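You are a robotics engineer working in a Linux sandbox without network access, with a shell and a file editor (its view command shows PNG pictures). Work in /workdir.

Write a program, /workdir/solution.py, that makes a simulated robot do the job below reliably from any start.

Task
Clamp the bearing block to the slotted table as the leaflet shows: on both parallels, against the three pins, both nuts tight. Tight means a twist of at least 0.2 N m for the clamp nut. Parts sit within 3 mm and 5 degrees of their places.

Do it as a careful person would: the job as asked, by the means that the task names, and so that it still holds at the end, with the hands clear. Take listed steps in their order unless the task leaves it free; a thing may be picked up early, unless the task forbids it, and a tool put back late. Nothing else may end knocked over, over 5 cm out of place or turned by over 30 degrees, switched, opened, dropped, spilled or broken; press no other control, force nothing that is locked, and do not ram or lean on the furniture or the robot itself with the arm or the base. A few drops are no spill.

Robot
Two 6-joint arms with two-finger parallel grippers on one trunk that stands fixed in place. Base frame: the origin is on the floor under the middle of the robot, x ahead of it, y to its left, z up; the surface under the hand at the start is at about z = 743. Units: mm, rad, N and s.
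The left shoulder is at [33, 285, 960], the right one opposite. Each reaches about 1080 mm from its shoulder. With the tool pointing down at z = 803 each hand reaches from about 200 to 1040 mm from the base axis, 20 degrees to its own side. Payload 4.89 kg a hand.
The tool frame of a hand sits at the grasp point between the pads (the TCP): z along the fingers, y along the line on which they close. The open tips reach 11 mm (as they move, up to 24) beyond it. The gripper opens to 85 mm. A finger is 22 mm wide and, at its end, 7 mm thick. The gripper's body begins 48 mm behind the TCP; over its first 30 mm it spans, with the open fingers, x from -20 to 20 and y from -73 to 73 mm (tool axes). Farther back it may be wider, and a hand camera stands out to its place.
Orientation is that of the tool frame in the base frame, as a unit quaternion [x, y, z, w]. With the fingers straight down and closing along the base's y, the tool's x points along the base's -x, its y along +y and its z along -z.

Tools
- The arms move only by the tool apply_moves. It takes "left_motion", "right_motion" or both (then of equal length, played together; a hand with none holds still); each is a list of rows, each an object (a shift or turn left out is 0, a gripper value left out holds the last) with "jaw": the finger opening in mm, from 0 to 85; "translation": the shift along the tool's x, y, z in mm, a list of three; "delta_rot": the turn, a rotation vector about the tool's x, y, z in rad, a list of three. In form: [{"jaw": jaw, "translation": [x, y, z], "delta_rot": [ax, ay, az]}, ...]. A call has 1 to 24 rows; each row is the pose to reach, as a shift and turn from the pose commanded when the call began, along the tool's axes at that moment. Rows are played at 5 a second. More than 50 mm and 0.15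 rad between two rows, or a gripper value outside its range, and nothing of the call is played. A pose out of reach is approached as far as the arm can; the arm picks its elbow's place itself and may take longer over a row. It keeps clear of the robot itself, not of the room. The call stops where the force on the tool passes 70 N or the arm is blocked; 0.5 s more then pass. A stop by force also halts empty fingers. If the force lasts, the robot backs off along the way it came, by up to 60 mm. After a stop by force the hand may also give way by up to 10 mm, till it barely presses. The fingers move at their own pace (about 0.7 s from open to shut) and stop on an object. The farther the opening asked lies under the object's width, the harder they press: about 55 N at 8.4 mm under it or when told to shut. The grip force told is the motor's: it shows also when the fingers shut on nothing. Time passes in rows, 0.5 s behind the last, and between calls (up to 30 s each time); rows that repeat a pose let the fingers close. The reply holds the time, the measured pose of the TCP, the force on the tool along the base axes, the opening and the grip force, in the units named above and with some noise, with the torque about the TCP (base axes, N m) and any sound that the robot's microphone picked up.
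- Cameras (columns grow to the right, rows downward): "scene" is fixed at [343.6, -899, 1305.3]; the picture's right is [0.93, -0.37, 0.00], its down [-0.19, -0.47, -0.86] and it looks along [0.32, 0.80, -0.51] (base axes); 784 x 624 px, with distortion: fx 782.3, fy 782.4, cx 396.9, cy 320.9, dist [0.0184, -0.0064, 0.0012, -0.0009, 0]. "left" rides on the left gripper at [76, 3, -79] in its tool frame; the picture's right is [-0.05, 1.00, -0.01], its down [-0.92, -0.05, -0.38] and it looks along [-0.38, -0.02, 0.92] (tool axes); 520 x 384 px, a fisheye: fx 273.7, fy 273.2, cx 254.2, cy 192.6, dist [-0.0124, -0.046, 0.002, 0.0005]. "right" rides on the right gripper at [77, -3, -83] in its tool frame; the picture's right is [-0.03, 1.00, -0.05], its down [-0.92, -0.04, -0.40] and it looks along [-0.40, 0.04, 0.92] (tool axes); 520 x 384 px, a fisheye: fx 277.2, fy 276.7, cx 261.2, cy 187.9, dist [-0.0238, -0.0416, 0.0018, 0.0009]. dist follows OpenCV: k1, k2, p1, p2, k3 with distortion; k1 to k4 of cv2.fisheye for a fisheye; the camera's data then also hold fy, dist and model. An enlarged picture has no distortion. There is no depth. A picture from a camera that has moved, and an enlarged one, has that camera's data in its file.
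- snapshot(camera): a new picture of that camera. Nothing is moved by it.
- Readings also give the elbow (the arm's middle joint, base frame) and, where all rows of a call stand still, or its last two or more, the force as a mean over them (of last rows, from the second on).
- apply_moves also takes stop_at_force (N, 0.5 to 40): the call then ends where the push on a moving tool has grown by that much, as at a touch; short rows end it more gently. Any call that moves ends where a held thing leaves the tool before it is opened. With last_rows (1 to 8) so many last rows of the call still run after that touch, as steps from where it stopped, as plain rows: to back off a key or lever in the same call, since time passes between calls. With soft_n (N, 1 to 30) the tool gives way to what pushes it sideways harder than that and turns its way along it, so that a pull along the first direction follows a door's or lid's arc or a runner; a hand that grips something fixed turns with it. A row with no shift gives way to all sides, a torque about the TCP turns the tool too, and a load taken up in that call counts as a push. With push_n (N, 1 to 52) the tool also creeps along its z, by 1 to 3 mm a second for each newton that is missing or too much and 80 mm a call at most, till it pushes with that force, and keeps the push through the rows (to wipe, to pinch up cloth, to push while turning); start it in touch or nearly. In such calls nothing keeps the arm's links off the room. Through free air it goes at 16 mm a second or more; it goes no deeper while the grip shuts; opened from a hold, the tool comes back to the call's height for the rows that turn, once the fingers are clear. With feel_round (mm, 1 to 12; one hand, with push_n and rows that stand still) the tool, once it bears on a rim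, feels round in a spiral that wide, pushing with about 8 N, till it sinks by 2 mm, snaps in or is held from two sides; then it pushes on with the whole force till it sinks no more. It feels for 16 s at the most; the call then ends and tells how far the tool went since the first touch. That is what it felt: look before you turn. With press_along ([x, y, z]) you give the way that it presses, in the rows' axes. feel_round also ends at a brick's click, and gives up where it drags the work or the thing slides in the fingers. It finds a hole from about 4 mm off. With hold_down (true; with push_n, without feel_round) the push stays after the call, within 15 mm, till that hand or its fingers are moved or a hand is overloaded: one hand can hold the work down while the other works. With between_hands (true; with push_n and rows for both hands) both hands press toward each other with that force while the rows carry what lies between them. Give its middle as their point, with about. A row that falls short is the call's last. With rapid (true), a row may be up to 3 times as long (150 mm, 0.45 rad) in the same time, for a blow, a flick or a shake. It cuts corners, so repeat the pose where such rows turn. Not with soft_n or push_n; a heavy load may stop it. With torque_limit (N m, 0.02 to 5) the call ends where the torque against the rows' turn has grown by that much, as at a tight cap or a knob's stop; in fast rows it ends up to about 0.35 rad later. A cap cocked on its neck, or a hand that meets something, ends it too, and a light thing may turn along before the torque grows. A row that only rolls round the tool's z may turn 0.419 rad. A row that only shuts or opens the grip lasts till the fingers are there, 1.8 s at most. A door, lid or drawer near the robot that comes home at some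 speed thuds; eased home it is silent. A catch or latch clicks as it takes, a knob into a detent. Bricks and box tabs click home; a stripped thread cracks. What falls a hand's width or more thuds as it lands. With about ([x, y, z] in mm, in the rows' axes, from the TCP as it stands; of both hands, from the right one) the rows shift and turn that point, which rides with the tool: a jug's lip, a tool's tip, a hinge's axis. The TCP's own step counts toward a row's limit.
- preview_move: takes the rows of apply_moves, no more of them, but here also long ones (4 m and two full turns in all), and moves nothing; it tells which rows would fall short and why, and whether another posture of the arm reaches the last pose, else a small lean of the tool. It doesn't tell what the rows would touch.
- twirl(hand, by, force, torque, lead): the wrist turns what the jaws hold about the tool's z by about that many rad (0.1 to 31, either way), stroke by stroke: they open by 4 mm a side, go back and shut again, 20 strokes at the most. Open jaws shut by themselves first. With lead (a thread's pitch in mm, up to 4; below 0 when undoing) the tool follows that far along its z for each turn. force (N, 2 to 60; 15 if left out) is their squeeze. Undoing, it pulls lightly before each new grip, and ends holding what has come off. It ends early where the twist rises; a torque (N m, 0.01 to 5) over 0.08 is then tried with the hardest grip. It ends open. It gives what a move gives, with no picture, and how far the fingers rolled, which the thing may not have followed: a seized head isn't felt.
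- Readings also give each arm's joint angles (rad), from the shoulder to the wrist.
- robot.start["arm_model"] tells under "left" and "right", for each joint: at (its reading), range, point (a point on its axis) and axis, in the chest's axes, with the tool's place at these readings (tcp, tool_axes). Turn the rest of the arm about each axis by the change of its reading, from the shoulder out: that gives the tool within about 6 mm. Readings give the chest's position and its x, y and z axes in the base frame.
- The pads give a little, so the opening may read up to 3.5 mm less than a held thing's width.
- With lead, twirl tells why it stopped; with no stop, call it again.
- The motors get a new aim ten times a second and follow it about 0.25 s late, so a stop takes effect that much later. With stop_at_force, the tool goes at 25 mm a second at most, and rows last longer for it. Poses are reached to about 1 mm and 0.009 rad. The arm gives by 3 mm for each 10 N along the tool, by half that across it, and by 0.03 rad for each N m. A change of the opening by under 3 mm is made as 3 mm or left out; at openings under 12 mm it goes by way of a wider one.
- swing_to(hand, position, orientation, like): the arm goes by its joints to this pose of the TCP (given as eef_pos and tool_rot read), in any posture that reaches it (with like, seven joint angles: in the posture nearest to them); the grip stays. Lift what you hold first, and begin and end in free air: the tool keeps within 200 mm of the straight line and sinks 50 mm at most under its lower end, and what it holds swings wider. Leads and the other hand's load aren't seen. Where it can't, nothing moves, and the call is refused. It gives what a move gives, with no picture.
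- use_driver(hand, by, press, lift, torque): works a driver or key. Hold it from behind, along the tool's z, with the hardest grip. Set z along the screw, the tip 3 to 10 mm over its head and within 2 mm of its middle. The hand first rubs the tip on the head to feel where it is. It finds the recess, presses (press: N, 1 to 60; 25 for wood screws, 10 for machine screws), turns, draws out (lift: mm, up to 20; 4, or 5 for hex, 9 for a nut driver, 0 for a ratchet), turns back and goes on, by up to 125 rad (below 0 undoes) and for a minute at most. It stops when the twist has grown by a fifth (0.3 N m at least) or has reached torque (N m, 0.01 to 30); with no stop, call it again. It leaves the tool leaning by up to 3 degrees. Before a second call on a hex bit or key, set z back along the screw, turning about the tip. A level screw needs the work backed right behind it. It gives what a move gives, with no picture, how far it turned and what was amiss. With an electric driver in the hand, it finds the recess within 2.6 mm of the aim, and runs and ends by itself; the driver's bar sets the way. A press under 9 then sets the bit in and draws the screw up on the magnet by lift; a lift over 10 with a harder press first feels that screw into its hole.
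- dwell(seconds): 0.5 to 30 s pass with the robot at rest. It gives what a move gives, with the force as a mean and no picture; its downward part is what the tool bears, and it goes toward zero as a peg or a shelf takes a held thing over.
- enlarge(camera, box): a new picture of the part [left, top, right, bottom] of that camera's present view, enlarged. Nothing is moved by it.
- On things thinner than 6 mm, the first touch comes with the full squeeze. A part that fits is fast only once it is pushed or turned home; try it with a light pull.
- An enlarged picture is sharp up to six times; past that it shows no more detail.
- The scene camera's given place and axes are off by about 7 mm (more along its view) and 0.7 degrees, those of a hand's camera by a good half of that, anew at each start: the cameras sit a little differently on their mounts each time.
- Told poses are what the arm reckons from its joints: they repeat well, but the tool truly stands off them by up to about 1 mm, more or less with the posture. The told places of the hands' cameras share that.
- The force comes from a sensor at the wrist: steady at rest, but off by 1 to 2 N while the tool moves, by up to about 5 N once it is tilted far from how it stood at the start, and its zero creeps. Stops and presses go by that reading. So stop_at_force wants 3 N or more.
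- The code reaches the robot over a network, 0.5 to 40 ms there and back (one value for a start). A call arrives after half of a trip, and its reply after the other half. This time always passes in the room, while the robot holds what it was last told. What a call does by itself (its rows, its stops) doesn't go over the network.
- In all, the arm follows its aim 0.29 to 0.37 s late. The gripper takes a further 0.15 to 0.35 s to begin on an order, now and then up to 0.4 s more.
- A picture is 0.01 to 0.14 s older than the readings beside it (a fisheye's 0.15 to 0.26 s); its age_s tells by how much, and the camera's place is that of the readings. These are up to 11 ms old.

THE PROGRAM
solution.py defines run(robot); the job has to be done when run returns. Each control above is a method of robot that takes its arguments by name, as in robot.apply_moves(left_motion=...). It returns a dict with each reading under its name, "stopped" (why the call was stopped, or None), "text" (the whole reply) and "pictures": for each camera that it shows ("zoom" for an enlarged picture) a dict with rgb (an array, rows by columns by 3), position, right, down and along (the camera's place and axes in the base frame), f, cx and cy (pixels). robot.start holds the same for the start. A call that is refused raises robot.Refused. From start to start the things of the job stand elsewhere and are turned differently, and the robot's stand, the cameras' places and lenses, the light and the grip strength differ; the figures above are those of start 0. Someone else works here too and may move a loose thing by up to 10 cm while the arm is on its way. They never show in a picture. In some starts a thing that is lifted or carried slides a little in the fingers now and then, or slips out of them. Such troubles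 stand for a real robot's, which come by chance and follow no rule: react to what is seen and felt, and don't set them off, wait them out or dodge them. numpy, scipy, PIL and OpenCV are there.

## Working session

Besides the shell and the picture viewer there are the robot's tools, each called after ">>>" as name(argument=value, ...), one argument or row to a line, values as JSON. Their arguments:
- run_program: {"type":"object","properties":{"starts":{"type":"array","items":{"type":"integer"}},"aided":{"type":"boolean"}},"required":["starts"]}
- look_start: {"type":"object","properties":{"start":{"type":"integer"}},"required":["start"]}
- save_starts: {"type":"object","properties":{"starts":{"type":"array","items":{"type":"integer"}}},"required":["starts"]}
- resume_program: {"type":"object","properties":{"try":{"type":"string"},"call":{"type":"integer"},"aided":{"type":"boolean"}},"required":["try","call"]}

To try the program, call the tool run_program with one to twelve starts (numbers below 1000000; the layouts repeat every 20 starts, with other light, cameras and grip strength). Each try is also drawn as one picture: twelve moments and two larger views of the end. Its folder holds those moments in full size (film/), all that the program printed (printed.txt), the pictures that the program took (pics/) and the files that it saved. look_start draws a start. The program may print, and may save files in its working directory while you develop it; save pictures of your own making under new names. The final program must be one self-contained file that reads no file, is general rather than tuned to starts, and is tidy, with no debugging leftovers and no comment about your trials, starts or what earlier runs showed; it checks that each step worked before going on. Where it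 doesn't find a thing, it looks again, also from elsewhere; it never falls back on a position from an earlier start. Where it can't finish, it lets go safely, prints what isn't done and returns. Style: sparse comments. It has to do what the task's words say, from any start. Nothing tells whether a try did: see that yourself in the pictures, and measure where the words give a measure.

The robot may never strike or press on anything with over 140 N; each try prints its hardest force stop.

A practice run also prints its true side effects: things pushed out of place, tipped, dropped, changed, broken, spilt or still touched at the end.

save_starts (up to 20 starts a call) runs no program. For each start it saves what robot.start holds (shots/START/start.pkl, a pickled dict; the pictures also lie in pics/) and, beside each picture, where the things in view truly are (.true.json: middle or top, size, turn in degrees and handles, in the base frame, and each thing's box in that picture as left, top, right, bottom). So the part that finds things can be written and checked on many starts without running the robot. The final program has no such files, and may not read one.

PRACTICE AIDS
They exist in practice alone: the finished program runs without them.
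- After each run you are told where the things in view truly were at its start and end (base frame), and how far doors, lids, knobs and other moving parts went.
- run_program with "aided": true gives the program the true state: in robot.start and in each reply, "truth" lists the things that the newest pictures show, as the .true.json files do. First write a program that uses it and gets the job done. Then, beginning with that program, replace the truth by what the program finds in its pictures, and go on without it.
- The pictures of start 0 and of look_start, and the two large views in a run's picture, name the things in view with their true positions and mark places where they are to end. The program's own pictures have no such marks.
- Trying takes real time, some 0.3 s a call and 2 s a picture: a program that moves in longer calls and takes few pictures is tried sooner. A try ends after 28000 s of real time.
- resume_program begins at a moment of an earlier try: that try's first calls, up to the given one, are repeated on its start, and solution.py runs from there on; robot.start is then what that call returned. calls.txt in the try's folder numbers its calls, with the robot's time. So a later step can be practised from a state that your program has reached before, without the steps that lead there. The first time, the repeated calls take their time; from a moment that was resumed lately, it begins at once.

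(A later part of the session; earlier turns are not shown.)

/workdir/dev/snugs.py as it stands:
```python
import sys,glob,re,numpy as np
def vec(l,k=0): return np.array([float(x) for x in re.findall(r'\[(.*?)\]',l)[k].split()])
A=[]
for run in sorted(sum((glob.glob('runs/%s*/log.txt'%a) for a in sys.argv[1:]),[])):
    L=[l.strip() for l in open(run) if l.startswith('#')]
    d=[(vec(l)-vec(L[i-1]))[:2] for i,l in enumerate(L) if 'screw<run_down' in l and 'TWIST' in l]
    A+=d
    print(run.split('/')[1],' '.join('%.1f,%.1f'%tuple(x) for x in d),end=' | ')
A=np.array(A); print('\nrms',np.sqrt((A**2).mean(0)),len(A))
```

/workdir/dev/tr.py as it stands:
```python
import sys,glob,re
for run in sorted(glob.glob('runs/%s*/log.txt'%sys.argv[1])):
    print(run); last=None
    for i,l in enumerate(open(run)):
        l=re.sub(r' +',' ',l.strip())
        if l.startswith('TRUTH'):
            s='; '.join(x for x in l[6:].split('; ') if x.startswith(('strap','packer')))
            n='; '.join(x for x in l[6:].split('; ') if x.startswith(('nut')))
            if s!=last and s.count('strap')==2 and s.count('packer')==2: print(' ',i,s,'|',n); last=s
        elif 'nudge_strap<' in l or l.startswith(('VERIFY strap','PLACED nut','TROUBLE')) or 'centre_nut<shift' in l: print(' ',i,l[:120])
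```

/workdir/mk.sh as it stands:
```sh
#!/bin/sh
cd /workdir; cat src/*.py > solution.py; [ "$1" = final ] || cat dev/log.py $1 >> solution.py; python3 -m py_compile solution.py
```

```bash
cd /workdir && timeout 60 python3 dev/rep.py 034 && sed -i "s/print(' ',i,s,'|',n)/print(' ',i,s[s.index('strap'):],'|',n)/" dev/tr.py && python3 dev/tr.py 034 | cut -c1-100 && python3 dev/snugs.py 034
```

```text
034_start60 seen 14 max str1.5/-0.3° low bol0.43 twist 0.43 0.62 0.55
   703:VERIFY strap [-3.4 -0.5] 0.5 v57% s0.79 OFF
034_start62 seen 14 max  low bol0.43 twist 0.89 0.40 0.67 0.37
   294:the block is no longer where it was
   DETECT e5 3s block [252 166 11] up1.00 0.93; packer [207 118 23] up1.00 0.74; nut [368 4 7] up1.00 0.80 missing []
   311:aside block right cost 104 [251.6 166.5 10.5] -> [264.0 -128.0 0.0] lean 23/23
   740:VERIFY strap [-2.2 0.4] -0.8 v49% s0.75 OFF
   741:VERIFY strap [-2.4 0.1] -1.1 v51% s0.71 OFF
034_start67 seen 14 max str1.5/-0.2° pac1.6/0.0° low bol0.46 bol0.41 twist 0.49 0.87 0.71
   SLIP pin #122 [30.6 125.7 155.6]
   111:pin heard: thud
   DETECT e1 2s pin [17 127 6] up0.00 0.91 missing []
   129:aside pin left cost 185 [17.3 127.3 6.2] -> [194.0 -182.0 -0.4] lean 37/53
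   233:HOLD bolt [-0.0 0.0 5.2] [0.0 -0.0 -0.0] s0.77
   SLIP parallel #236 [-20.4 -150.8 134.8]
   276:parallel heard: thud
   DETECT e5 2s strap [48 -161 6] up1.00 0.90; parallel [-97 -154 7] up1.00 0.83 missing []
   367:the block is no longer where it was
   DETECT e7 4s b.. -33 23] up1.00 0.84; nut [375 142 7] up1.00 0.92 missing []
   384:aside block right cost 31 [401.8 39.0 10.6] -> [232.0 -148.0 0.0] lean 0/0
   728:aside nut right cost 69 [375.4 142.4 7.4] -> [70.0 -158.0 0.0] lean 23/23
034_start83 seen 14 max  low  twist 0.39 0.45 0.67
   335:the packer is no longer where it was
   DETECT e5 2s strap [286 -101 6] up1.00 0.89; packer [146 -188 21] up1.00 0.79 missing []
   713:VERIFY strap [-3.0 0.1] -0.8 v55% s0.71 OFF
runs/034_start60/log.txt
  450 strap+1 [-2.6 1.6]; strap-1 [-0.3 -0.5] | 
  466 VERIFY strap [-1.5 -0.3] -0.7 v69% s0.82
  467 VERIFY strap [-2.7 0.7] -0.3 v72% s0.83
  553 strap+1 [-3.6 -0.4]; strap-1 [-0.3 -0.5] | nut+1 [ 0.7 -0.4]
  555 PLACED nut [-0.2 -0.4] s0.95
  631 #496 centre_nut<shift_nut l 15 [-66.8 0.4 105.7] F [ 1.0 -0.6 -1.3] M-0.01 o 28.8
  634 strap+1 [-3.6 -0.4]; strap-1 [-0.3 0.5] | nut+1 [ 0.7 -0.4]; nut-1 [0.3 0.5]
  650 VERIFY strap [-1.2 -0.2] -0.5 v48% s0.74
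  685 PLACED nut [0.2 0.0] s1.00
  702 VERIFY strap [-1.4 -0.1] -0.4 v48% s0.73
  703 VERIFY strap [-3.4 -0.5] 0.5 v57% s0.79 OFF
  736 #569 centre_nut<shift_nut r 15 [ 66.5 -0.2 105.5] F [-1.6 0.9 -0.2] M-0.03 o 29.1
  739 strap+1 [-3.6 0.6]; strap-1 [-0.3 0.5] | nut+1 [-0.3 0.6]; nut-1 [1.3 0.5]
  754 VERIFY strap [71.5 -0.1 71.0] 0.4 v59% s0.79
  766 #592 nudge_strap<shift_nut r 16 [101.4 -0.2 91.8] F [-0.7 0.5 0.0] M-0.02 o 25.1
  769 strap+1 [ 0.4 -0.4]; strap-1 [-0.3 0.5] | nut+1 [2.7 0.6]; nut-1 [1.3 0.5]
  801 PLACED nut [0.6 0.1] s0.98
  818 VERIFY strap [-1.5 -0.2] -0.3 v48% s0.73
  819 VERIFY strap [ 0.0 -0.3] -0.4 v49% s0.79
runs/034_start62/log.txt
  294 TROUBLE the block is no longer where it was
  496 strap+1 [-2.6 -0.3]; strap-1 [-1.7 1.2] | 
  512 VERIFY strap [-2.6 1.0] -0.3 v69% s0.83
  513 VERIFY strap [-2.3 -0.9] -0.1 v71% s0.81
  589 #451 centre_nut<shift_nut l 15 [-66.9 -0.1 106.1] F [-0.5 -1.3 0.1] M0.04 o 29.2
  592 strap+1 [-2.6 -0.3]; strap-1 [-1.9 0.3] | nut-1 [ 0.9 -0.2]
  608 VERIFY strap [-2.3 0.5] -0.8 v49% s0.75
  642 PLACED nut [-0.7 0.6] s0.94
  719 strap+1 [-2.4 0.7]; strap-1 [-1.9 0.3] | nut+1 [1.0 0.8]; nut-1 [-0.1 -0.0]
  721 PLACED nut [0.8 0.4] s0.89
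  740 VERIFY strap [-2.2 0.4] -0.8 v49% s0.75 OFF
  741 VERIFY strap [-2.4 0.1] -1.1 v51% s0.71 OFF
  774 #594 centre_nut<shift_nut l 15 [ 67.5 0.3 106.1] F [ 0.0 -1.2 -0.8] M0.02 o 29.2
  792 VERIFY strap [73.0 -0.0 71.5] -1.5 v51% s0.68
  805 #618 nudge_strap<shift_nut l 16 [97.3 1.4 90.3] F [-0.6 -0.4 -0.2] M0.02 o 25.2
  808 strap+1 [-0.2 1.2]; strap-1 [-1.9 0.3] | nut+1 [2.9 0.4]; nut-1 [-0.1 -0.0]
  839 strap+1 [-0.4 0.2]; strap-1 [-1.9 0.3] | nut+1 [ 0.7 -0.2]; nut-1 [-0.1 -0.0]
  841 PLACED nut [-0.6 -0.2] s0.90
  858 VERIFY strap [-77.9 0.6 71.5] -0.8 v49% s0.74
  859 VERIFY strap [-0.5 -0.2] 1.5 v50% s0.71
  893 #676 centre_nut<shift_nut l 15 [-67.5 -0.3 106.5] F [-0.1 -1.2 -0.4] M0.00 o 29.2
  912 VERIFY strap [-78.1 0.3 71.5] -0.7 v49% s0.76
  925 #701 nudge_strap<shift_nut l 16 [-96.3 -0.2 92.3] F [-1.4 -0.2 0.9] M0.01 o 25.2
  928 strap+1 [-0.4 0.2]; strap-1 [1.2 0.6] | nut+1 [ 0.7 -0.2]; nut-1 [2.1 0.5]
  960 strap+1 [-0.4 0.2]; strap-1 [ 1.0 -0.4] | nut+1 [ 0.7 -0.2]; nut-1 [-0.1 -0.0]
  962 PLACED nut [-1.3 -0.0] s0.92
  979 VERIFY strap [-0.4 -0.2] 1.6 v49% s0.71
  980 VERIFY strap [0.3 0.1] 0.1 v50% s0.74
runs/034_start67/log.txt
  112 TROUBLE a part slipped out of the fingers
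  277 TROUBLE a part slipped out of the fingers
  367 TROUBLE the block is no longer where it was
  573 strap+1 [-2.4 0.1]; strap-1 [-0.9 -1.1] | 
  589 VERIFY strap [-2.0 -0.5] -0.2 v71% s0.83
  590 VERIFY strap [-1.3 -0.4] -0.7 v70% s0.83
  671 #513 centre_nut<shift_nut l 15 [-67.0 0.0 106.3] F [-0.3 -0.3 -0.6] M-0.03 o 29.7
  674 strap+1 [-2.4 0.1]; strap-1 [-0.7 -0.1] | nut-1 [ 0.0 -0.1]
  690 VERIFY strap [-1.5 -0.3] -0.4 v49% s0.78
  726 PLACED nut [0.2 0.3] s0.95
  834 PLACED nut [-0.3 0.3] s0.98
  850 VERIFY strap [-2.2 -0.5] 0.1 v58% s0.78 OFF
  851 VERIFY strap [-1.4 -0.0] -0.3 v49% s0.78
  884 #675 centre_nut<shift_nut l 15 [ 67.7 -0.5 106.6] F [-1.6 0.6 -0.4] M-0.03 o 29.7
  902 VERIFY strap [74.1 -0.5 71.9] -0.0 v51% s0.80
  915 #699 nudge_strap<shift_nut l 16 [103.1 0.2 90.2] F [-0.7 0.7 0.0] M-0.02 o 25.7
  918 strap+1 [-0.4 -0.3]; strap-1 [-0.7 -0.1] | nut+1 [2.2 1.0]; nut-1 [ 0.0 -0.1]
  931 strap+1 [-0.2 0.6]; strap-1 [-0.7 -0.1] | nut-1 [ 0.0 -0.1]
  948 strap+1 [-0.4 -0.3]; strap-1 [-0.7 -0.1] | nut+1 [0.0 0.4]; nut-1 [ 0.0 -0.1]
  950 PLACED nut [0.0 0.2] s0.93
  967 VERIFY strap [-1.5 0.1] -0.2 v49% s0.78
  968 VERIFY strap [-0.7 -0.2] 0.2 v49% s0.80
runs/034_start83/log.txt
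  335 TROUBLE the packer is no longer where it was
  467 strap+1 [-4.1 -1.7]; strap-1 [-2.2 -1.2] | 
  485 VERIFY strap [-1.5 -0.2] -0.2 v68% s0.85
  486 VERIFY strap [-3.2 -1.5] -0.2 v80% s0.77
  567 #438 centre_nut<shift_nut l 15 [-61.7 -0.2 98.8] F [-2.2 0.0 0.1] M0.02 o 26.4
  570 strap+1 [-4.1 -1.7]; strap-1 [-1.1 -0.3] | nut-1 [-0.7 -0.2]
  586 VERIFY strap [-0.7 0.1] 0.0 v48% s0.78
  619 PLACED nut [0.3 0.2] s0.94
  692 strap+1 [-4.0 -0.8]; strap-1 [-1.1 -0.3] | nut+1 [-0.3 -0.3]; nut-1 [ 0.3 -0.3]
  694 PLACED nut [0.7 0.5] s0.98
  712 VERIFY strap [-0.5 0.1] 0.1 v49% s0.76
  713 VERIFY strap [-3.0 0.1] -0.8 v55% s0.71 OFF
  746 #575 centre_nut<shift_nut l 15 [61.6 -0.3 98.7] F [-0.7 -1.0 0.7] M0.02 o 26.8
  764 VERIFY strap [65.9 -0.1 65.0] -1.0 v54% s0.68
  777 #599 nudge_strap<shift_nut r 16 [92.9 0.7 86.1] F [-0.9 -2.0 0.6] M0.00 o 22.9
  780 strap+1 [-0.8 0.9]; strap-1 [-1.1 -0.3] | nut+1 [ 2.7 -0.6]; nut-1 [ 0.3 -0.3]
  814 strap+1 [-1.0 -1.1]; strap-1 [-1.1 -0.3] | nut+1 [-0.3 -0.3]; nut-1 [ 0.3 -0.3]
  816 PLACED nut [0.3 0.3] s0.97
  833 VERIFY strap [-0.5 0.1] 0.2 v48% s0.78
  834 VERIFY strap [-0.3 -0.7] 0.5 v50% s0.69
034_start60 0.6,0.6 0.6,0.6 0.3,-0.1 0.0,1.3 | 034_start62 0.3,0.2 0.2,0.6 0.6,1.1 -0.2,0.0 0.1,0.4 0.2,0.2 | 034_start67 0.6,-0.1 -0.1,-0.3 -0.7,0.0 -0.3,-0.1 | 034_start83 0.0,0.0 0.1,-0.1 -1.6,-1.9 0.2,-0.5 | 
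rms [0.52440442 0.67535999] 18
```

```bash
cd /workdir && sh mk.sh final && cp -r src src_035 && cp solution.py v/final_035.py && md5sum solution.py && wc -l solution.py && awk 'length>120' solution.py | wc -l && (python3 -m pyflakes solution.py 2>&1 | head -5); grep -n -E "print\(|open\(|truth|pickle|import " solution.py; grep -n "#" solution.py | grep -v -- "-----"; head -20 solution.py; cat dev/meas.py dev/slips.py; cat dev/sheet.py; head -c 600 v/end026.txt; ls runs/034_start83
```

```text
b713f2e648ed4aaa44b54dc5650c9bfc  solution.py
2003 solution.py
0
python3.13: No module named pyflakes
2:import contextlib
3:import itertools
5:import cv2
6:import numpy as np
7:from scipy import ndimage, spatial
8:from scipy.spatial.transform import Rotation
846:    def footprint(self, thing):
850:        return grown(np.any([self.footprint(thing) for thing in things], axis=0), margin)
960:                if blob[self.footprint(thing)].sum() > 0.3 * self.footprint(thing).sum():
2001:        print(f"Not finished: {reason}. Not in place: {', '.join(undone)}.")
154:# Table axes: x to the robot's right along the slots, y away from it, z up from the bench.
160:# The leaflet's steps, and where the foot of each part belongs.
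205:# The half turns that leave a part as it was, and the faces it can lie on, as directions that then point down.
212:# What bounds the room over the bench that the table is bolted to.
961:                    # From afar, the collar of an upturned nut shows only faintly.
1094:# Per kind: the point that is gripped, the lines to close along, the width, how far the tips pass the point, a cost.
1108:# The face that a part is stood on in between, where one move can't set it upright.
1513:        # Of a bolt in the slot only the shank shows, and that faintly.
1836:                # A grip crosswise first centres the nut on the wrist's axis; off it, it would drag the strap.
1876:            # One view can take a shadow for an edge.
"""Clamps the bearing block to the slotted table, step by step as the leaflet shows."""
import contextlib
import itertools

import cv2
import numpy as np
from scipy import ndimage, spatial
from scipy.spatial.transform import Rotation

X, Y, Z = np.eye(3)


# ---------------------------------------------------------------- poses

def pose(at=(0, 0, 0), turn=(0, 0, 0)):
    T = np.eye(4)
    T[:3, :3] = Rotation.from_rotvec(np.array(turn, float)).as_matrix()
    T[:3, 3] = at
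    return T

import sys,re,numpy as np
from scipy.optimize import least_squares
NOM={'bearing block':[(0,0)],'stop pin':[(-51,19),(-28,31),(28,31)],'tee bolt':[(64,0),(-64,0)],'ground parallel':[(0,16),(0,-16)],
'stepped packer':[(105,0),(-105,0)],'slotted strap':[(72,0),(-72,0)],'clamp nut':[(64,0),(-64,0)]}
ZN={'bearing block':52,'stop pin':34,'tee bolt':47.5,'ground parallel':35,'stepped packer':50,'slotted strap':68,'clamp nut':81}
K=dict(zip('BPTGKSN',NOM))
for line in open(sys.argv[1]):
    name,rest=line.split(':')
    it=[(K[p.split()[0]],np.array(p.split()[1:4],float),float(p.split()[4])) for p in rest.split(';')]
    b=it[0]
    def res(x):
        c,s=np.cos(x[2]),np.sin(x[2]); R=np.array([[c,-s],[s,c]])
        return np.array([min(((p[:2]-x[:2])@R-x[3]*np.array(q) for q in NOM[k]),key=np.linalg.norm) for k,p,_ in it])
    w=np.array([3 if k=='stop pin' else 1 for k,_,_ in it])[:,None]
    yaw=np.radians(b[2] if b[2]<0 else b[2]-180)
    x=least_squares(lambda x:(w*res(x)).ravel(),[*b[1][:2],yaw,1]).x
    r=np.linalg.norm(res(x),axis=1); z=np.array([p[2]-x[3]*ZN[k] for k,p,_ in it]); z-=np.median(z)
    a=[(abs((t-np.degrees(x[2])+90)%180-90),k) for k,_,t in it if k not in('stop pin','clamp nut')]
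    print(name,'worst shift %.1f mm (%s), height %.1f, turn %.1f deg (%s)'%(r.max(),it[r.argmax()][0],abs(z).max(),*max(a)))
import sys,glob,json,os,numpy as np
for d in sorted(glob.glob('runs/%s_*'%sys.argv[1])):
    fs=sorted((f for f in glob.glob(d+'/pics/*.json') if 'scene' not in f and 'true' not in f),key=lambda f:int(os.path.basename(f).split('_')[0]))
    J=[json.load(open(f)) for f in fs]; n=[int(os.path.basename(f).split('_')[0]) for f in fs]
    P=np.array([j['position'] for j in J]); R=np.array([j['right'] for j in J])
    grips=[i for i in range(3,len(J)-2) if np.linalg.norm(P[i]-P[i-1])<9 and n[i]-n[i-1]<=3]
    lost=[n[i] for i in grips if n[i+2]-n[i+1]<=4 and R[i+1]@R[i+2]<0.85]
    print(d,'pictures',len(J),'grips',len(grips),'search right after grip at',lost)
import sys,glob,cv2,numpy as np,os
def sheet(files,cols,size,out,crop=None):
    ims=[]
    for f in files:
        im=cv2.imread(f)
        if crop: im=im[crop[1]:crop[3],crop[0]:crop[2]]
        im=cv2.resize(im,size,interpolation=cv2.INTER_AREA)
        im=np.uint8(255*(im/255.)**0.7)
        cv2.putText(im,f.split('/')[1].split('start')[1]+':'+os.path.basename(f)[:-4],(2,11),0,0.38,(0,255,255),1)
        ims.append(im)
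    while len(ims)%cols: ims.append(0*ims[0])
    cv2.imwrite(out,np.vstack([np.hstack(ims[i:i+cols]) for i in range(0,len(ims),cols)]))
def pics(d): return sorted(f for f in glob.glob(d+'/pics/*.png') if 'scene' not in f)
if sys.argv[1]=='end':
    fs=[]
    for d in sorted(glob.glob('runs/%s_*'%sys.argv[2])): p=pics(d); fs+=[p[-6],p[-4],p[-1]]
    sheet(fs,3,(384,240),'v/a.png',(100,30,420,230))
else:
    p=pics(glob.glob('runs/'+sys.argv[1])[0])[int(sys.argv[2]):int(sys.argv[3])]
    cols=int(sys.argv[4]); w=1600//cols
    sheet(p,cols,(w,w*384//520),sys.argv[5] if len(sys.argv)>5 else 'v/b.png')
83:B 688 78 781 96;P 720 54 764 0;P 715 107 764 0;G 704 79 764 96;K 678 176 779 96;S 681 146 796 97;T 695 16 777 -87;G 673 75 764 96;K 700 -23 779 -84;S 696 6 796 -85;N 682 137 808 0;N 695 16 808 0
84:B 646 -89 793 -94;P 673 -118 776 0;T 650 -28 789 -97;G 660 -90 777 86;K 653 11 791 86;S 650 -20 808 86;T 641 -150 790 -95;G 631 -89 777 -94;K 638 -189 791 -94;S 641 -157 808 -94;N 650 -28 821 0;N 641 -149 821 0
85:B 751 25 792 89;P 781 -3 775 0;P 781 52 775 0;G 735 25 776 89;K 752 127 790 89;S 749 -46 808 -91;T 749 -37 788 86;G 766 25 776 -91;K 749 -78 790 -90;S 751 94 808 89;N 751 87 820 0;N 749calls.txt
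dev.pkl
film
film.png
log.txt
pics
printed.txt
solution.py
```

>>> run_program(
  starts=[100,101,102,103,104],
)

```text
start 100: the program ran to its end; ended at 1027 s after 510 calls; force stops 0; side effects: none; picture: runs/035_start100/film.png
truly, at the start (base frame, mm): bearing block middle [831.0, -289.0, 754.0], turned -15.0 degrees; stop pin middle [710.0, 296.0, 765.0], turned 15.0 degrees; stop pin middle [768.0, 243.0, 765.0], turned -179.0 degrees; stop pin middle [640.0, 154.0, 765.0], turned 120.0 degrees; tee bolt middle [766.0, 141.0, 779.0], turned -96.0 degrees; ground parallel middle [651.0, 233.0, 751.0], turned 47.0 degrees; stepped packer middle [879.0, -81.0, 766.0], turned -59.0 degrees; slotted strap middle [538.0, 13.0, 750.0], turned 122.0 degrees; tee bolt middle [730.0, -281.0, 779.0], turned -54.0 degrees; ground parallel middle [574.0, -96.0, 751.0], turned 122.0 degrees; stepped packer middle [542.0, -229.0, 766.0], turned 114.0 degrees; slotted strap middle [753.0, -389.0, 750.0], turned 30.0 degrees; clamp nut middle [713.0, 367.0, 751.0], turned -63.0 degrees; clamp nut middle [757.0, -516.0, 751.0], turned -17.0 degrees; guide pillar middle [816.0, -602.0, 802.0], turned -72.0 degrees; die spring middle [728.0, -596.0, 768.0], turned -99.0 degrees
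truly, at the end (base frame, mm): bearing block middle [739.0, -54.0, 798.0], turned 90.0 degrees; stop pin middle [771.0, -84.0, 779.0], turned 19.0 degrees; stop pin middle [771.0, -25.0, 779.0], turned 162.0 degrees; tee bolt middle [738.0, 12.0, 794.0], turned -93.0 degrees; ground parallel middle [755.0, -54.0, 780.0], turned -90.0 degrees; stepped packer middle [738.0, 56.0, 796.0], turned 90.0 degrees; slotted strap middle [738.0, 21.0, 815.0], turned 90.0 degrees; tee bolt middle [738.0, -121.0, 794.0], turned 87.0 degrees; ground parallel middle [721.0, -54.0, 780.0], turned 90.0 degrees; stepped packer middle [738.0, -164.0, 796.0], turned -90.0 degrees; slotted strap middle [738.0, -128.0, 814.0], turned -90.0 degrees; clamp nut middle [738.0, 12.0, 828.0], turned -147.0 degrees; clamp nut middle [738.0, -121.0, 828.0], turned -137.0 degrees

start 101: the program ran to its end; ended at 1252 s after 623 calls; force stops 0; side effects: none; picture: runs/035_start101/film.png
truly, at the start (base frame, mm): bearing block middle [769.0, -470.0, 753.0], turned -98.0 degrees; stop pin middle [911.0, 78.0, 765.0], turned 53.0 degrees; stop pin middle [795.0, 130.0, 765.0], turned 92.0 degrees; stop pin middle [869.0, -48.0, 765.0], turned 159.0 degrees; tee bolt middle [766.0, 43.0, 779.0], turned -112.0 degrees; ground parallel middle [640.0, 49.0, 750.0], turned 98.0 degrees; stepped packer middle [827.0, -237.0, 766.0], turned 141.0 degrees; slotted strap middle [561.0, -182.0, 749.0], turned -132.0 degrees; tee bolt middle [784.0, -375.0, 779.0], turned -116.0 degrees; ground parallel middle [438.0, -536.0, 750.0], turned 102.0 degrees; stepped packer middle [561.0, -428.0, 766.0], turned -43.0 degrees; slotted strap middle [509.0, -325.0, 749.0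], turned -95.0 degrees; clamp nut middle [676.0, 172.0, 750.0], turned 161.0 degrees; clamp nut middle [674.0, -504.0, 750.0], turned -130.0 degrees; die spring middle [603.0, -745.0, 769.0], turned -141.0 degrees; stripper nut middle [491.0, -728.0, 749.0], turned 52.0 degrees
truly, at the end (base frame, mm): bearing block middle [696.0, -199.0, 798.0], turned 79.0 degrees; stop pin middle [735.0, -176.0, 779.0], turned 12.0 degrees; stop pin middle [723.0, -235.0, 779.0], turned -105.0 degrees; stop pin middle [726.0, -149.0, 779.0], turned 161.0 degrees; tee bolt middle [709.0, -133.0, 794.0], turned -104.0 degrees; ground parallel middle [679.0, -196.0, 780.0], turned 79.0 degrees; stepped packer middle [717.0, -89.0, 796.0], turned 80.0 degrees; slotted strap middle [681.0, -274.0, 815.0], turned -101.0 degrees; tee bolt middle [683.0, -266.0, 794.0], turned -104.0 degrees; ground parallel middle [713.0, -204.0, 780.0], turned -101.0 degrees; stepped packer middle [674.0, -310.0, 796.0], turned -100.0 degrees; slotted strap middle [710.0, -124.0, 815.0], turned 79.0 degrees; clamp nut middle [709.0, -133.0, 829.0], turned -117.0 degrees; clamp nut middle [683.0, -266.0, 829.0], turned -41.0 degrees

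start 102: the program ran to its end; ended at 1006 s after 502 calls; force stops 0; side effects: none; picture: runs/035_start102/film.png
truly, at the start (base frame, mm): bearing block middle [928.0, -78.0, 753.0], turned 48.0 degrees; stop pin middle [713.0, 559.0, 773.0], turned -82.0 degrees; stop pin middle [799.0, 444.0, 764.0], turned 77.0 degrees; stop pin middle [886.0, 234.0, 764.0], turned 14.0 degrees; tee bolt middle [656.0, 498.0, 778.0], turned -67.0 degrees; ground parallel middle [531.0, 235.0, 750.0], turned 54.0 degrees; stepped packer middle [692.0, 395.0, 765.0], turned 180.0 degrees; slotted strap middle [602.0, 399.0, 749.0], turned 139.0 degrees; tee bolt middle [873.0, 114.0, 778.0], turned -112.0 degrees; ground parallel middle [565.0, 120.0, 750.0], turned -123.0 degrees; stepped packer middle [881.0, 31.0, 765.0], turned -171.0 degrees; slotted strap middle [615.0, 30.0, 749.0], turned -1.0 degrees; clamp nut middle [586.0, 589.0, 750.0], turned 27.0 degrees; clamp nut middle [805.0, -152.0, 750.0], turned 4.0 degrees; dowel block middle [719.0, 512.0, 754.0], turned -82.0 degrees
truly, at the end (base frame, mm): bearing block middle [720.0, 206.0, 797.0], turned 103.0 degrees; stop pin middle [745.0, 242.0, 778.0], turned -99.0 degrees; stop pin middle [758.0, 185.0, 778.0], turned 13.0 degrees; ground parallel middle [703.0, 202.0, 779.0], turned -77.0 degrees; stepped packer middle [696.0, 313.0, 795.0], turned 103.0 degrees; slotted strap middle [703.0, 280.0, 814.0], turned 103.0 degrees; tee bolt middle [735.0, 141.0, 793.0], turned 102.0 degrees; ground parallel middle [736.0, 210.0, 779.0], turned 103.0 degrees; stepped packer middle [744.0, 98.0, 795.0], turned -77.0 degrees; slotted strap middle [736.0, 132.0, 814.0], turned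 -78.0 degrees; clamp nut middle [705.0, 271.0, 827.0], turned 77.0 degrees; clamp nut middle [735.0, 141.0, 827.0], turned 88.0 degrees

start 103: the program ran to its end; ended at 1152 s after 560 calls; force stops 0; side effects: none; picture: runs/035_start103/film.png
truly, at the start (base frame, mm): bearing block middle [794.0, -234.0, 741.0], turned 18.0 degrees; stop pin middle [636.0, 373.0, 751.0], turned -134.0 degrees; stop pin middle [648.0, 302.0, 751.0], turned -103.0 degrees; stop pin middle [693.0, 261.0, 751.0], turned 79.0 degrees; tee bolt middle [566.0, 264.0, 764.0], turned -106.0 degrees; ground parallel middle [827.0, 242.0, 738.0], turned -99.0 degrees; stepped packer middle [837.0, 333.0, 752.0], turned 19.0 degrees; slotted strap middle [544.0, 120.0, 737.0], turned 84.0 degrees; tee bolt middle [757.0, -182.0, 764.0], turned -95.0 degrees; ground parallel middle [588.0, 5.0, 738.0], turned 63.0 degrees; stepped packer middle [572.0, -78.0, 752.0], turned -109.0 degrees; slotted strap middle [618.0, -219.0, 737.0], turned 31.0 degrees; clamp nut middle [634.0, 433.0, 738.0], turned 18.0 degrees; clamp nut middle [723.0, -208.0, 738.0], turned 178.0 degrees; dowel block middle [744.0, 313.0, 742.0], turned -48.0 degrees
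truly, at the end (base frame, mm): bearing block middle [688.0, 77.0, 781.0], turned 96.0 degrees; stop pin middle [721.0, 54.0, 764.0], turned -131.0 degrees; stop pin middle [715.0, 107.0, 764.0], turned -129.0 degrees; stepped packer middle [678.0, 176.0, 779.0], turned 96.0 degrees; slotted strap middle [681.0, 145.0, 796.0], turned 96.0 degrees; tee bolt middle [695.0, 16.0, 777.0], turned -84.0 degrees; ground parallel middle [672.0, 74.0, 764.0], turned -84.0 degrees; stepped packer middle [699.0, -23.0, 779.0], turned -84.0 degrees; slotted strap middle [696.0, 9.0, 796.0], turned -84.0 degrees; clamp nut middle [682.0, 138.0, 809.0], turned 125.0 degrees; clamp nut middle [695.0, 17.0, 808.0], turned 13.0 degrees

start 104: the program ran to its end; ended at 1004 s after 516 calls; force stops 0; side effects: none; picture: runs/035_start104/film.png
truly, at the start (base frame, mm): bearing block middle [761.0, -455.0, 753.0], turned -171.0 degrees; stop pin middle [791.0, 91.0, 764.0], turned -115.0 degrees; stop pin middle [736.0, 156.0, 771.0], turned -108.0 degrees; stop pin middle [906.0, 113.0, 764.0], turned 146.0 degrees; tee bolt middle [660.0, 113.0, 776.0], turned -92.0 degrees; ground parallel middle [505.0, -17.0, 750.0], turned 148.0 degrees; stepped packer middle [614.0, 164.0, 765.0], turned 175.0 degrees; slotted strap middle [510.0, 70.0, 749.0], turned -155.0 degrees; tee bolt middle [595.0, -382.0, 776.0], turned -118.0 degrees; ground parallel middle [475.0, -184.0, 750.0], turned -105.0 degrees; stepped packer middle [417.0, -339.0, 765.0], turned 92.0 degrees; slotted strap middle [490.0, -338.0, 749.0], turned 110.0 degrees; clamp nut middle [777.0, 253.0, 750.0], turned 122.0 degrees; clamp nut middle [719.0, -352.0, 750.0], turned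 -95.0 degrees; dowel block middle [736.0, 156.0, 754.0], turned -108.0 degrees
truly, at the end (base frame, mm): bearing block middle [646.0, -89.0, 793.0], turned -95.0 degrees; stop pin middle [677.0, -65.0, 776.0], turned -137.0 degrees; tee bolt middle [650.0, -29.0, 789.0], turned -97.0 degrees; ground parallel middle [661.0, -90.0, 777.0], turned 86.0 degrees; stepped packer middle [653.0, 11.0, 791.0], turned 86.0 degrees; slotted strap middle [650.0, -22.0, 808.0], turned 86.0 degrees; tee bolt middle [641.0, -151.0, 789.0], turned -96.0 degrees; ground parallel middle [631.0, -89.0, 777.0], turned -95.0 degrees; stepped packer middle [639.0, -190.0, 791.0], turned -94.0 degrees; slotted strap middle [640.0, -158.0, 808.0], turned -94.0 degrees; clamp nut middle [650.0, -29.0, 821.0], turned 36.0 degrees; clamp nut middle [641.0, -151.0, 821.0], turned -87.0 degrees
```

```bash
cd /workdir && cat > v/end035.txt <<'E'
100:B 739 -54 798 90;P 771 -84 779 0;P 771 -25 779 0;T 738 12 794 -93;G 755 -54 780 -90;K 738 56 796 90;S 738 21 815 90;T 738 -121 794 87;G 721 -54 780 90;K 738 -164 796 -90;S 738 -128 814 -90;N 738 12 828 0;N 738 -121 828 0
101:B 696 -199 798 79;P 735 -176 779 0;P 723 -235 779 0;P 726 -149 779 0;T 709 -133 794 -104;G 679 -196 780 79;K 717 -89 796 80;S 681 -274 815 -101;T 683 -266 794 -104;G 713 -204 780 -101;K 674 -310 796 -100;S 710 -124 815 79;N 709 -133 829 0;N 683 -266 829 0
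102:B 720 206 797 103;P 745 242 778 0;P 758 185 778 0;G 703 202 779 -77;K 696 313 795 103;S 703 280 814 103;T 735 141 793 102;G 736 210 779 103;K 744 98 795 -77;S 736 132 814 -78;N 705 271 827 0;N 735 141 827 0
103:B 688 77 781 96;P 721 54 764 0;P 715 107 764 0;K 678 176 779 96;S 681 145 796 96;T 695 16 777 -84;G 672 74 764 -84;K 699 -23 779 -84;S 696 9 796 -84;N 682 138 809 0;N 695 17 808 0
104:B 646 -89 793 -95;P 677 -65 776 0;T 650 -29 789 -97;G 661 -90 777 86;K 653 11 791 86;S 650 -22 808 86;T 641 -151 789 -96;G 631 -89 777 -95;K 639 -190 791 -94;S 640 -158 808 -94;N 650 -29 821 0;N 641 -151 821 0
E
python3 dev/meas.py v/end035.txt; wc -c runs/035_*/printed.txt; timeout 100 python3 dev/slips.py 035; python3 dev/sheet.py end 035
```

```text
100 worst shift 1.7 mm (slotted strap), height 0.9, turn 2.9 deg (tee bolt)
101 worst shift 1.6 mm (ground parallel), height 0.6, turn 3.1 deg (tee bolt)
102 worst shift 0.9 mm (stepped packer), height 0.8, turn 0.8 deg (slotted strap)
103 worst shift 2.0 mm (ground parallel), height 0.7, turn 0.3 deg (tee bolt)
104 worst shift 1.1 mm (slotted strap), height 0.5, turn 3.0 deg (tee bolt)
0 runs/035_start100/printed.txt
0 runs/035_start101/printed.txt
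0 runs/035_start102/printed.txt
0 runs/035_start103/printed.txt
0 runs/035_start104/printed.txt
0 total
runs/035_start100 pictures 148 grips 14 search right after grip at []
runs/035_start101 pictures 204 grips 20 search right after grip at [110, 155, 264, 352, 506]
runs/035_start102 pictures 148 grips 14 search right after grip at []
runs/035_start103 pictures 167 grips 17 search right after grip at [233]
runs/035_start104 pictures 148 grips 14 search right after grip at []
```

View /workdir/v/a.png

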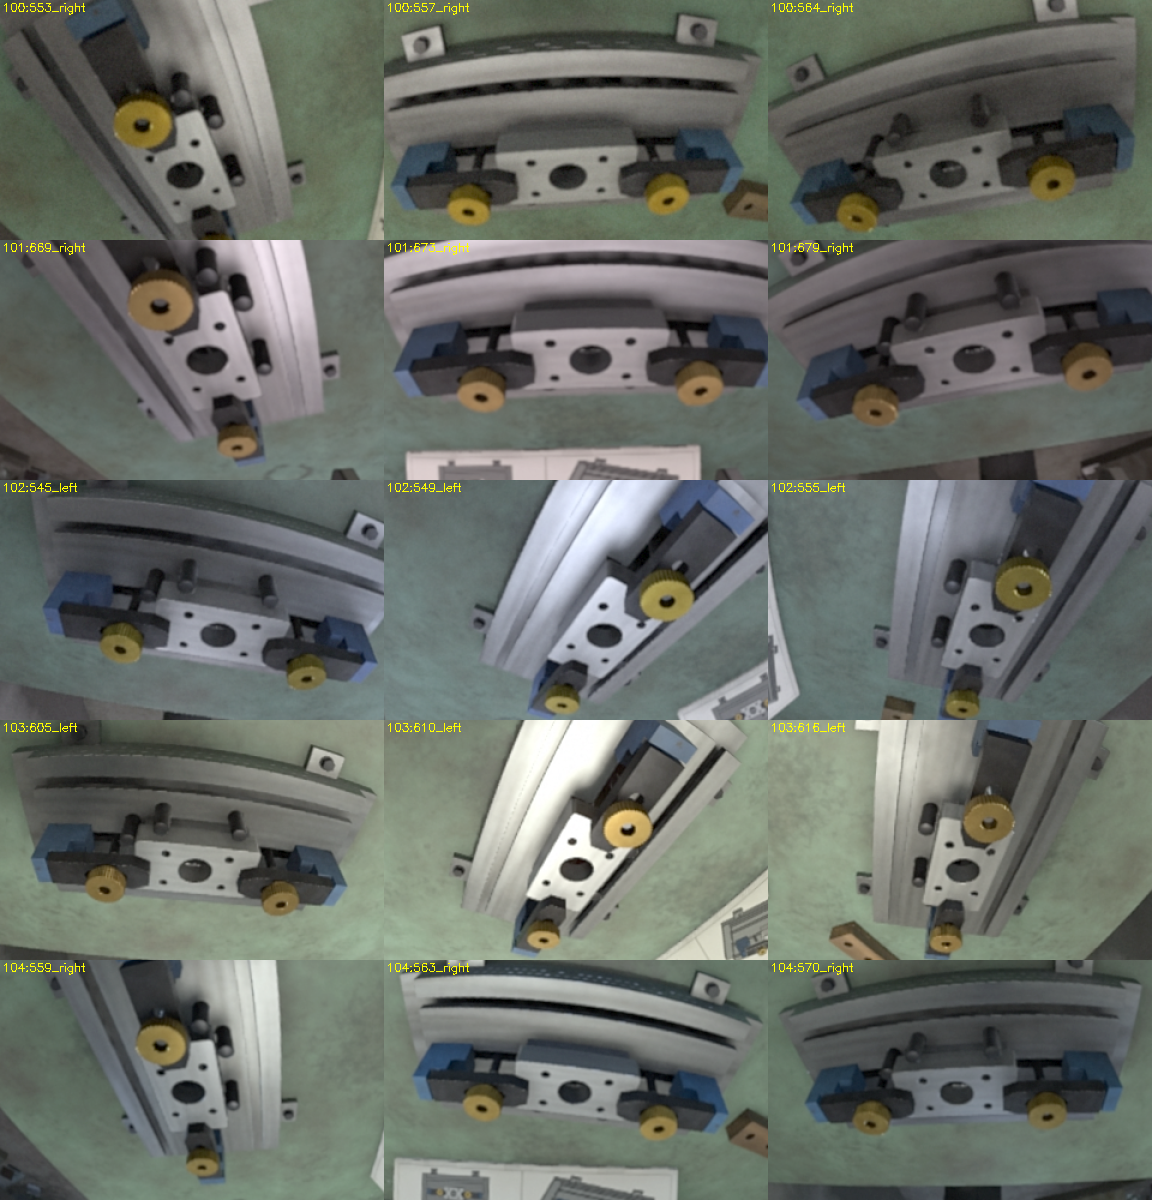

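>>> run_program(
  starts=[105,106,107,108,109],
)

```text
start 105: the program ran to its end; ended at 1249 s after 639 calls; force stops 0; side effects: none; picture: runs/036_start105/film.png
truly, at the start (base frame, mm): bearing block middle [815.0, -241.0, 751.0], turned 93.0 degrees; stop pin middle [909.0, 339.0, 762.0], turned 137.0 degrees; stop pin middle [918.0, 179.0, 762.0], turned 8.0 degrees; stop pin middle [763.0, 220.0, 762.0], turned -103.0 degrees; tee bolt middle [744.0, 270.0, 775.0], turned -56.0 degrees; ground parallel middle [627.0, 22.0, 748.0], turned 100.0 degrees; stepped packer middle [672.0, 277.0, 763.0], turned -59.0 degrees; slotted strap middle [730.0, 471.0, 747.0], turned 169.0 degrees; tee bolt middle [699.0, -216.0, 775.0], turned -49.0 degrees; ground parallel middle [582.0, -93.0, 748.0], turned -18.0 degrees; stepped packer middle [546.0, -182.0, 763.0], turned -160.0 degrees; slotted strap middle [563.0, 42.0, 747.0], turned -71.0 degrees; clamp nut middle [710.0, 379.0, 748.0], turned 170.0 degrees; clamp nut middle [681.0, -269.0, 748.0], turned -175.0 degrees; dowel block middle [835.0, 345.0, 752.0], turned -129.0 degrees
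truly, at the end (base frame, mm): bearing block middle [750.0, 25.0, 792.0], turned 89.0 degrees; stop pin middle [781.0, -3.0, 775.0], turned 136.0 degrees; stop pin middle [781.0, 52.0, 775.0], turned -11.0 degrees; tee bolt middle [751.0, 88.0, 788.0], turned -94.0 degrees; ground parallel middle [735.0, 25.0, 776.0], turned 89.0 degrees; stepped packer middle [752.0, 127.0, 790.0], turned 89.0 degrees; slotted strap middle [749.0, -45.0, 808.0], turned -91.0 degrees; tee bolt middle [749.0, -37.0, 788.0], turned 86.0 degrees; ground parallel middle [766.0, 25.0, 776.0], turned -91.0 degrees; stepped packer middle [749.0, -78.0, 790.0], turned -91.0 degrees; slotted strap middle [751.0, 95.0, 808.0], turned 89.0 degrees; clamp nut middle [751.0, 88.0, 820.0], turned 107.0 degrees; clamp nut middle [749.0, -37.0, 820.0], turned 86.0 degrees

start 106: the program ran to its end; ended at 1047 s after 530 calls; force stops 0; side effects: none; picture: runs/036_start106/film.png
truly, at the start (base frame, mm): bearing block middle [615.0, -306.0, 751.0], turned -25.0 degrees; stop pin middle [812.0, 226.0, 762.0], turned 109.0 degrees; stop pin middle [743.0, 160.0, 762.0], turned -14.0 degrees; stop pin middle [808.0, 109.0, 762.0], turned -143.0 degrees; tee bolt middle [634.0, 254.0, 776.0], turned -116.0 degrees; ground parallel middle [423.0, 110.0, 748.0], turned -111.0 degrees; stepped packer middle [500.0, 145.0, 763.0], turned -122.0 degrees; slotted strap middle [452.0, 420.0, 747.0], turned -97.0 degrees; tee bolt middle [491.0, -237.0, 776.0], turned -104.0 degrees; ground parallel middle [392.0, 9.0, 748.0], turned 53.0 degrees; stepped packer middle [730.0, -152.0, 763.0], turned 93.0 degrees; slotted strap middle [461.0, -23.0, 747.0], turned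 83.0 degrees; clamp nut middle [562.0, 290.0, 748.0], turned -129.0 degrees; clamp nut middle [376.0, -353.0, 748.0], turned 24.0 degrees; dowel block middle [710.0, 292.0, 752.0], turned -109.0 degrees; die spring middle [489.0, -460.0, 765.0], turned -66.0 degrees
truly, at the end (base frame, mm): bearing block middle [600.0, 25.0, 793.0], turned 81.0 degrees; stop pin middle [626.0, -8.0, 776.0], turned 106.0 degrees; stop pin middle [635.0, 48.0, 776.0], turned -144.0 degrees; ground parallel middle [616.0, 23.0, 776.0], turned -99.0 degrees; stepped packer middle [615.0, 128.0, 791.0], turned 81.0 degrees; slotted strap middle [589.0, -47.0, 809.0], turned -98.0 degrees; tee bolt middle [590.0, -38.0, 789.0], turned -102.0 degrees; ground parallel middle [584.0, 27.0, 776.0], turned 81.0 degrees; stepped packer middle [584.0, -79.0, 791.0], turned -98.0 degrees; slotted strap middle [610.0, 96.0, 809.0], turned 81.0 degrees; clamp nut middle [609.0, 87.0, 822.0], turned -56.0 degrees; clamp nut middle [590.0, -38.0, 822.0], turned -81.0 degrees; die spring middle [489.0, -460.0, 765.0], turned -66.0 degrees; stripper nut middle [395.0, -511.0, 748.0], turned 22.0 degrees; stripper nut middle [403.0, -571.0, 748.0], turned 104.0 degrees; stripper plate middle [486.0, -569.0, 762.0], turned -51.0 degrees

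start 107: the program ran to its end; ended at 1480 s after 715 calls; force stops 0; side effects: none; picture: runs/036_start107/film.png
truly, at the start (base frame, mm): bearing block middle [931.0, -108.0, 745.0], turned 87.0 degrees; stop pin middle [749.0, 616.0, 757.0], turned -5.0 degrees; stop pin middle [882.0, 456.0, 757.0], turned 127.0 degrees; stop pin middle [769.0, 400.0, 757.0], turned 116.0 degrees; tee bolt middle [675.0, 472.0, 771.0], turned -72.0 degrees; ground parallel middle [611.0, 269.0, 742.0], turned -126.0 degrees; stepped packer middle [885.0, 521.0, 758.0], turned -84.0 degrees; slotted strap middle [631.0, 124.0, 741.0], turned -90.0 degrees; tee bolt middle [707.0, 13.0, 771.0], turned -79.0 degrees; ground parallel middle [549.0, 388.0, 742.0], turned 75.0 degrees; stepped packer middle [831.0, -188.0, 758.0], turned -149.0 degrees; slotted strap middle [917.0, 0.0, 741.0], turned -162.0 degrees; clamp nut middle [657.0, 552.0, 742.0], turned -27.0 degrees; clamp nut middle [997.0, -129.0, 742.0], turned -110.0 degrees
truly, at the end (base frame, mm): bearing block middle [778.0, 206.0, 790.0], turned 103.0 degrees; stop pin middle [803.0, 242.0, 771.0], turned -12.0 degrees; stop pin middle [816.0, 184.0, 771.0], turned 125.0 degrees; tee bolt middle [762.0, 271.0, 785.0], turned -81.0 degrees; ground parallel middle [761.0, 202.0, 772.0], turned 103.0 degrees; stepped packer middle [753.0, 314.0, 788.0], turned 102.0 degrees; slotted strap middle [794.0, 131.0, 807.0], turned -77.0 degrees; tee bolt middle [792.0, 138.0, 785.0], turned -81.0 degrees; ground parallel middle [794.0, 210.0, 772.0], turned -77.0 degrees; stepped packer middle [802.0, 97.0, 788.0], turned -78.0 degrees; slotted strap middle [760.0, 280.0, 807.0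], turned 103.0 degrees; clamp nut middle [762.0, 271.0, 820.0], turned 173.0 degrees; clamp nut middle [792.0, 138.0, 820.0], turned 126.0 degrees

start 108: the program ran to its end; ended at 1548 s after 753 calls; force stops 0; side effects: none; picture: runs/036_start108/film.png
truly, at the start (base frame, mm): bearing block middle [904.0, -217.0, 748.0], turned -85.0 degrees; stop pin middle [655.0, 182.0, 758.0], turned 142.0 degrees; stop pin middle [730.0, 146.0, 758.0], turned 70.0 degrees; stop pin middle [918.0, 113.0, 758.0], turned -87.0 degrees; tee bolt middle [747.0, 222.0, 771.0], turned -90.0 degrees; ground parallel middle [599.0, 50.0, 745.0], turned 170.0 degrees; stepped packer middle [729.0, 418.0, 759.0], turned -110.0 degrees; slotted strap middle [634.0, 117.0, 744.0], turned -26.0 degrees; tee bolt middle [690.0, -255.0, 771.0], turned -65.0 degrees; ground parallel middle [1034.0, -257.0, 745.0], turned -52.0 degrees; stepped packer middle [688.0, -362.0, 759.0], turned 99.0 degrees; slotted strap middle [618.0, -204.0, 744.0], turned 172.0 degrees; clamp nut middle [630.0, 246.0, 745.0], turned 148.0 degrees; clamp nut middle [661.0, -467.0, 745.0], turned 132.0 degrees; dowel block middle [903.0, 226.0, 749.0], turned -63.0 degrees
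truly, at the end (base frame, mm): bearing block middle [778.0, -50.0, 788.0], turned 92.0 degrees; stop pin middle [808.0, -76.0, 771.0], turned -66.0 degrees; tee bolt middle [775.0, 12.0, 784.0], turned -91.0 degrees; ground parallel middle [761.0, -52.0, 772.0], turned 92.0 degrees; stepped packer middle [774.0, 51.0, 786.0], turned 92.0 degrees; slotted strap middle [775.0, 19.0, 804.0], turned 91.0 degrees; tee bolt middle [779.0, -111.0, 784.0], turned 89.0 degrees; ground parallel middle [792.0, -50.0, 772.0], turned -88.0 degrees; stepped packer middle [780.0, -151.0, 786.0], turned -88.0 degrees; slotted strap middle [779.0, -119.0, 804.0], turned -88.0 degrees; clamp nut middle [775.0, 11.0, 816.0], turned -83.0 degrees; clamp nut middle [779.0, -111.0, 816.0], turned 40.0 degrees

start 109: the program ran to its end; ended at 1094 s after 545 calls; force stops 0; side effects: none; picture: runs/036_start109/film.png
truly, at the start (base frame, mm): bearing block middle [842.0, -385.0, 744.0], turned 104.0 degrees; stop pin middle [905.0, 190.0, 755.0], turned -73.0 degrees; stop pin middle [686.0, 151.0, 755.0], turned -78.0 degrees; stop pin middle [850.0, -19.0, 755.0], turned 5.0 degrees; tee bolt middle [716.0, 92.0, 769.0], turned -117.0 degrees; ground parallel middle [627.0, 125.0, 741.0], turned -93.0 degrees; stepped packer middle [744.0, 259.0, 756.0], turned -109.0 degrees; slotted strap middle [555.0, 63.0, 740.0], turned -66.0 degrees; tee bolt middle [569.0, -326.0, 769.0], turned -101.0 degrees; ground parallel middle [525.0, -219.0, 741.0], turned 168.0 degrees; stepped packer middle [643.0, -440.0, 756.0], turned 37.0 degrees; slotted strap middle [534.0, -128.0, 740.0], turned -26.0 degrees; clamp nut middle [711.0, 186.0, 741.0],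 turned -178.0 degrees; clamp nut middle [731.0, -445.0, 741.0], turned 157.0 degrees; die spring middle [634.0, -595.0, 758.0], turned -102.0 degrees; dowel block middle [813.0, 113.0, 745.0], turned -64.0 degrees
truly, at the end (base frame, mm): bearing block middle [704.0, -110.0, 786.0], turned -94.0 degrees; stop pin middle [736.0, -84.0, 769.0], turned -93.0 degrees; stop pin middle [725.0, -61.0, 768.0], turned -76.0 degrees; stop pin middle [733.0, -140.0, 768.0], turned 4.0 degrees; tee bolt middle [706.0, -48.0, 782.0], turned -93.0 degrees; ground parallel middle [719.0, -112.0, 769.0], turned -93.0 degrees; stepped packer middle [709.0, -6.0, 784.0], turned 87.0 degrees; slotted strap middle [699.0, -182.0, 802.0], turned -93.0 degrees; tee bolt middle [700.0, -174.0, 782.0], turned -96.0 degrees; ground parallel middle [687.0, -110.0, 769.0], turned -93.0 degrees; stepped packer middle [697.0, -215.0, 784.0], turned -93.0 degrees; slotted strap middle [707.0, -40.0, 802.0], turned 88.0 degrees; clamp nut middle [706.0, -48.0, 815.0], turned 169.0 degrees; clamp nut middle [700.0, -174.0, 815.0], turned 117.0 degrees
```

```bash
cd /workdir && md5sum solution.py v/final_035.py && cat > v/end036.txt <<'E'
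105:B 750 25 792 89;P 781 -3 775 0;P 781 52 775 0;T 751 88 788 -94;G 735 25 776 89;K 752 127 790 89;S 749 -45 808 -91;T 749 -37 788 86;G 766 25 776 -91;K 749 -78 790 -91;S 751 95 808 89;N 751 88 820 0;N 749 -37 820 0
106:B 600 25 793 81;P 626 -8 776 0;P 635 48 776 0;G 616 23 776 -99;K 615 128 791 81;S 589 -47 809 -98;T 590 -38 789 -102;G 584 27 776 81;K 584 -79 791 -98;S 610 96 809 81;N 609 87 822 0;N 590 -38 822 0
107:B 778 206 790 103;P 803 242 771 0;P 816 184 771 0;T 762 271 785 -81;G 761 202 772 103;K 753 314 788 102;S 794 131 807 -77;T 792 138 785 -81;G 794 210 772 -77;K 802 97 788 -78;S 760 280 807 103;N 762 271 820 0;N 792 138 820 0
108:B 778 -50 788 92;P 808 -76 771 0;T 775 12 784 -91;G 761 -52 772 92;K 774 51 786 92;S 775 19 804 91;T 779 -111 784 89;G 792 -50 772 -88;K 780 -151 786 -88;S 779 -119 804 -88;N 775 11 816 0;N 779 -111 816 0
109:B 704 -110 786 -94;P 736 -84 769 0;P 725 -61 768 0;P 733 -140 768 0;T 706 -48 782 -93;G 719 -112 769 -93;K 709 -6 784 87;S 699 -182 802 -93;T 700 -174 782 -96;G 687 -110 769 -93;K 697 -215 784 -93;S 707 -40 802 88;N 706 -48 815 0;N 700 -174 815 0
E
python3 dev/meas.py v/end036.txt; wc -c runs/036_*/printed.txt; timeout 100 python3 dev/slips.py 036; python3 dev/sheet.py end 036
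```

```text
b713f2e648ed4aaa44b54dc5650c9bfc  solution.py
b713f2e648ed4aaa44b54dc5650c9bfc  v/final_035.py
105 worst shift 1.0 mm (tee bolt), height 0.7, turn 3.3 deg (tee bolt)
106 worst shift 1.1 mm (clamp nut), height 1.0, turn 3.3 deg (tee bolt)
107 worst shift 1.3 mm (tee bolt), height 0.8, turn 3.8 deg (tee bolt)
108 worst shift 1.6 mm (ground parallel), height 0.4, turn 2.8 deg (tee bolt)
109 worst shift 1.3 mm (tee bolt), height 0.9, turn 3.0 deg (tee bolt)
0 runs/036_start105/printed.txt
0 runs/036_start106/printed.txt
0 runs/036_start107/printed.txt
0 runs/036_start108/printed.txt
0 runs/036_start109/printed.txt
0 total
runs/036_start105 pictures 187 grips 17 search right after grip at [112]
runs/036_start106 pictures 153 grips 15 search right after grip at []
runs/036_start107 pictures 223 grips 23 search right after grip at [229, 271, 400, 463]
runs/036_start108 pictures 238 grips 22 search right after grip at [355, 396, 537, 692, 718]
runs/036_start109 pictures 163 grips 15 search right after grip at [225]
```

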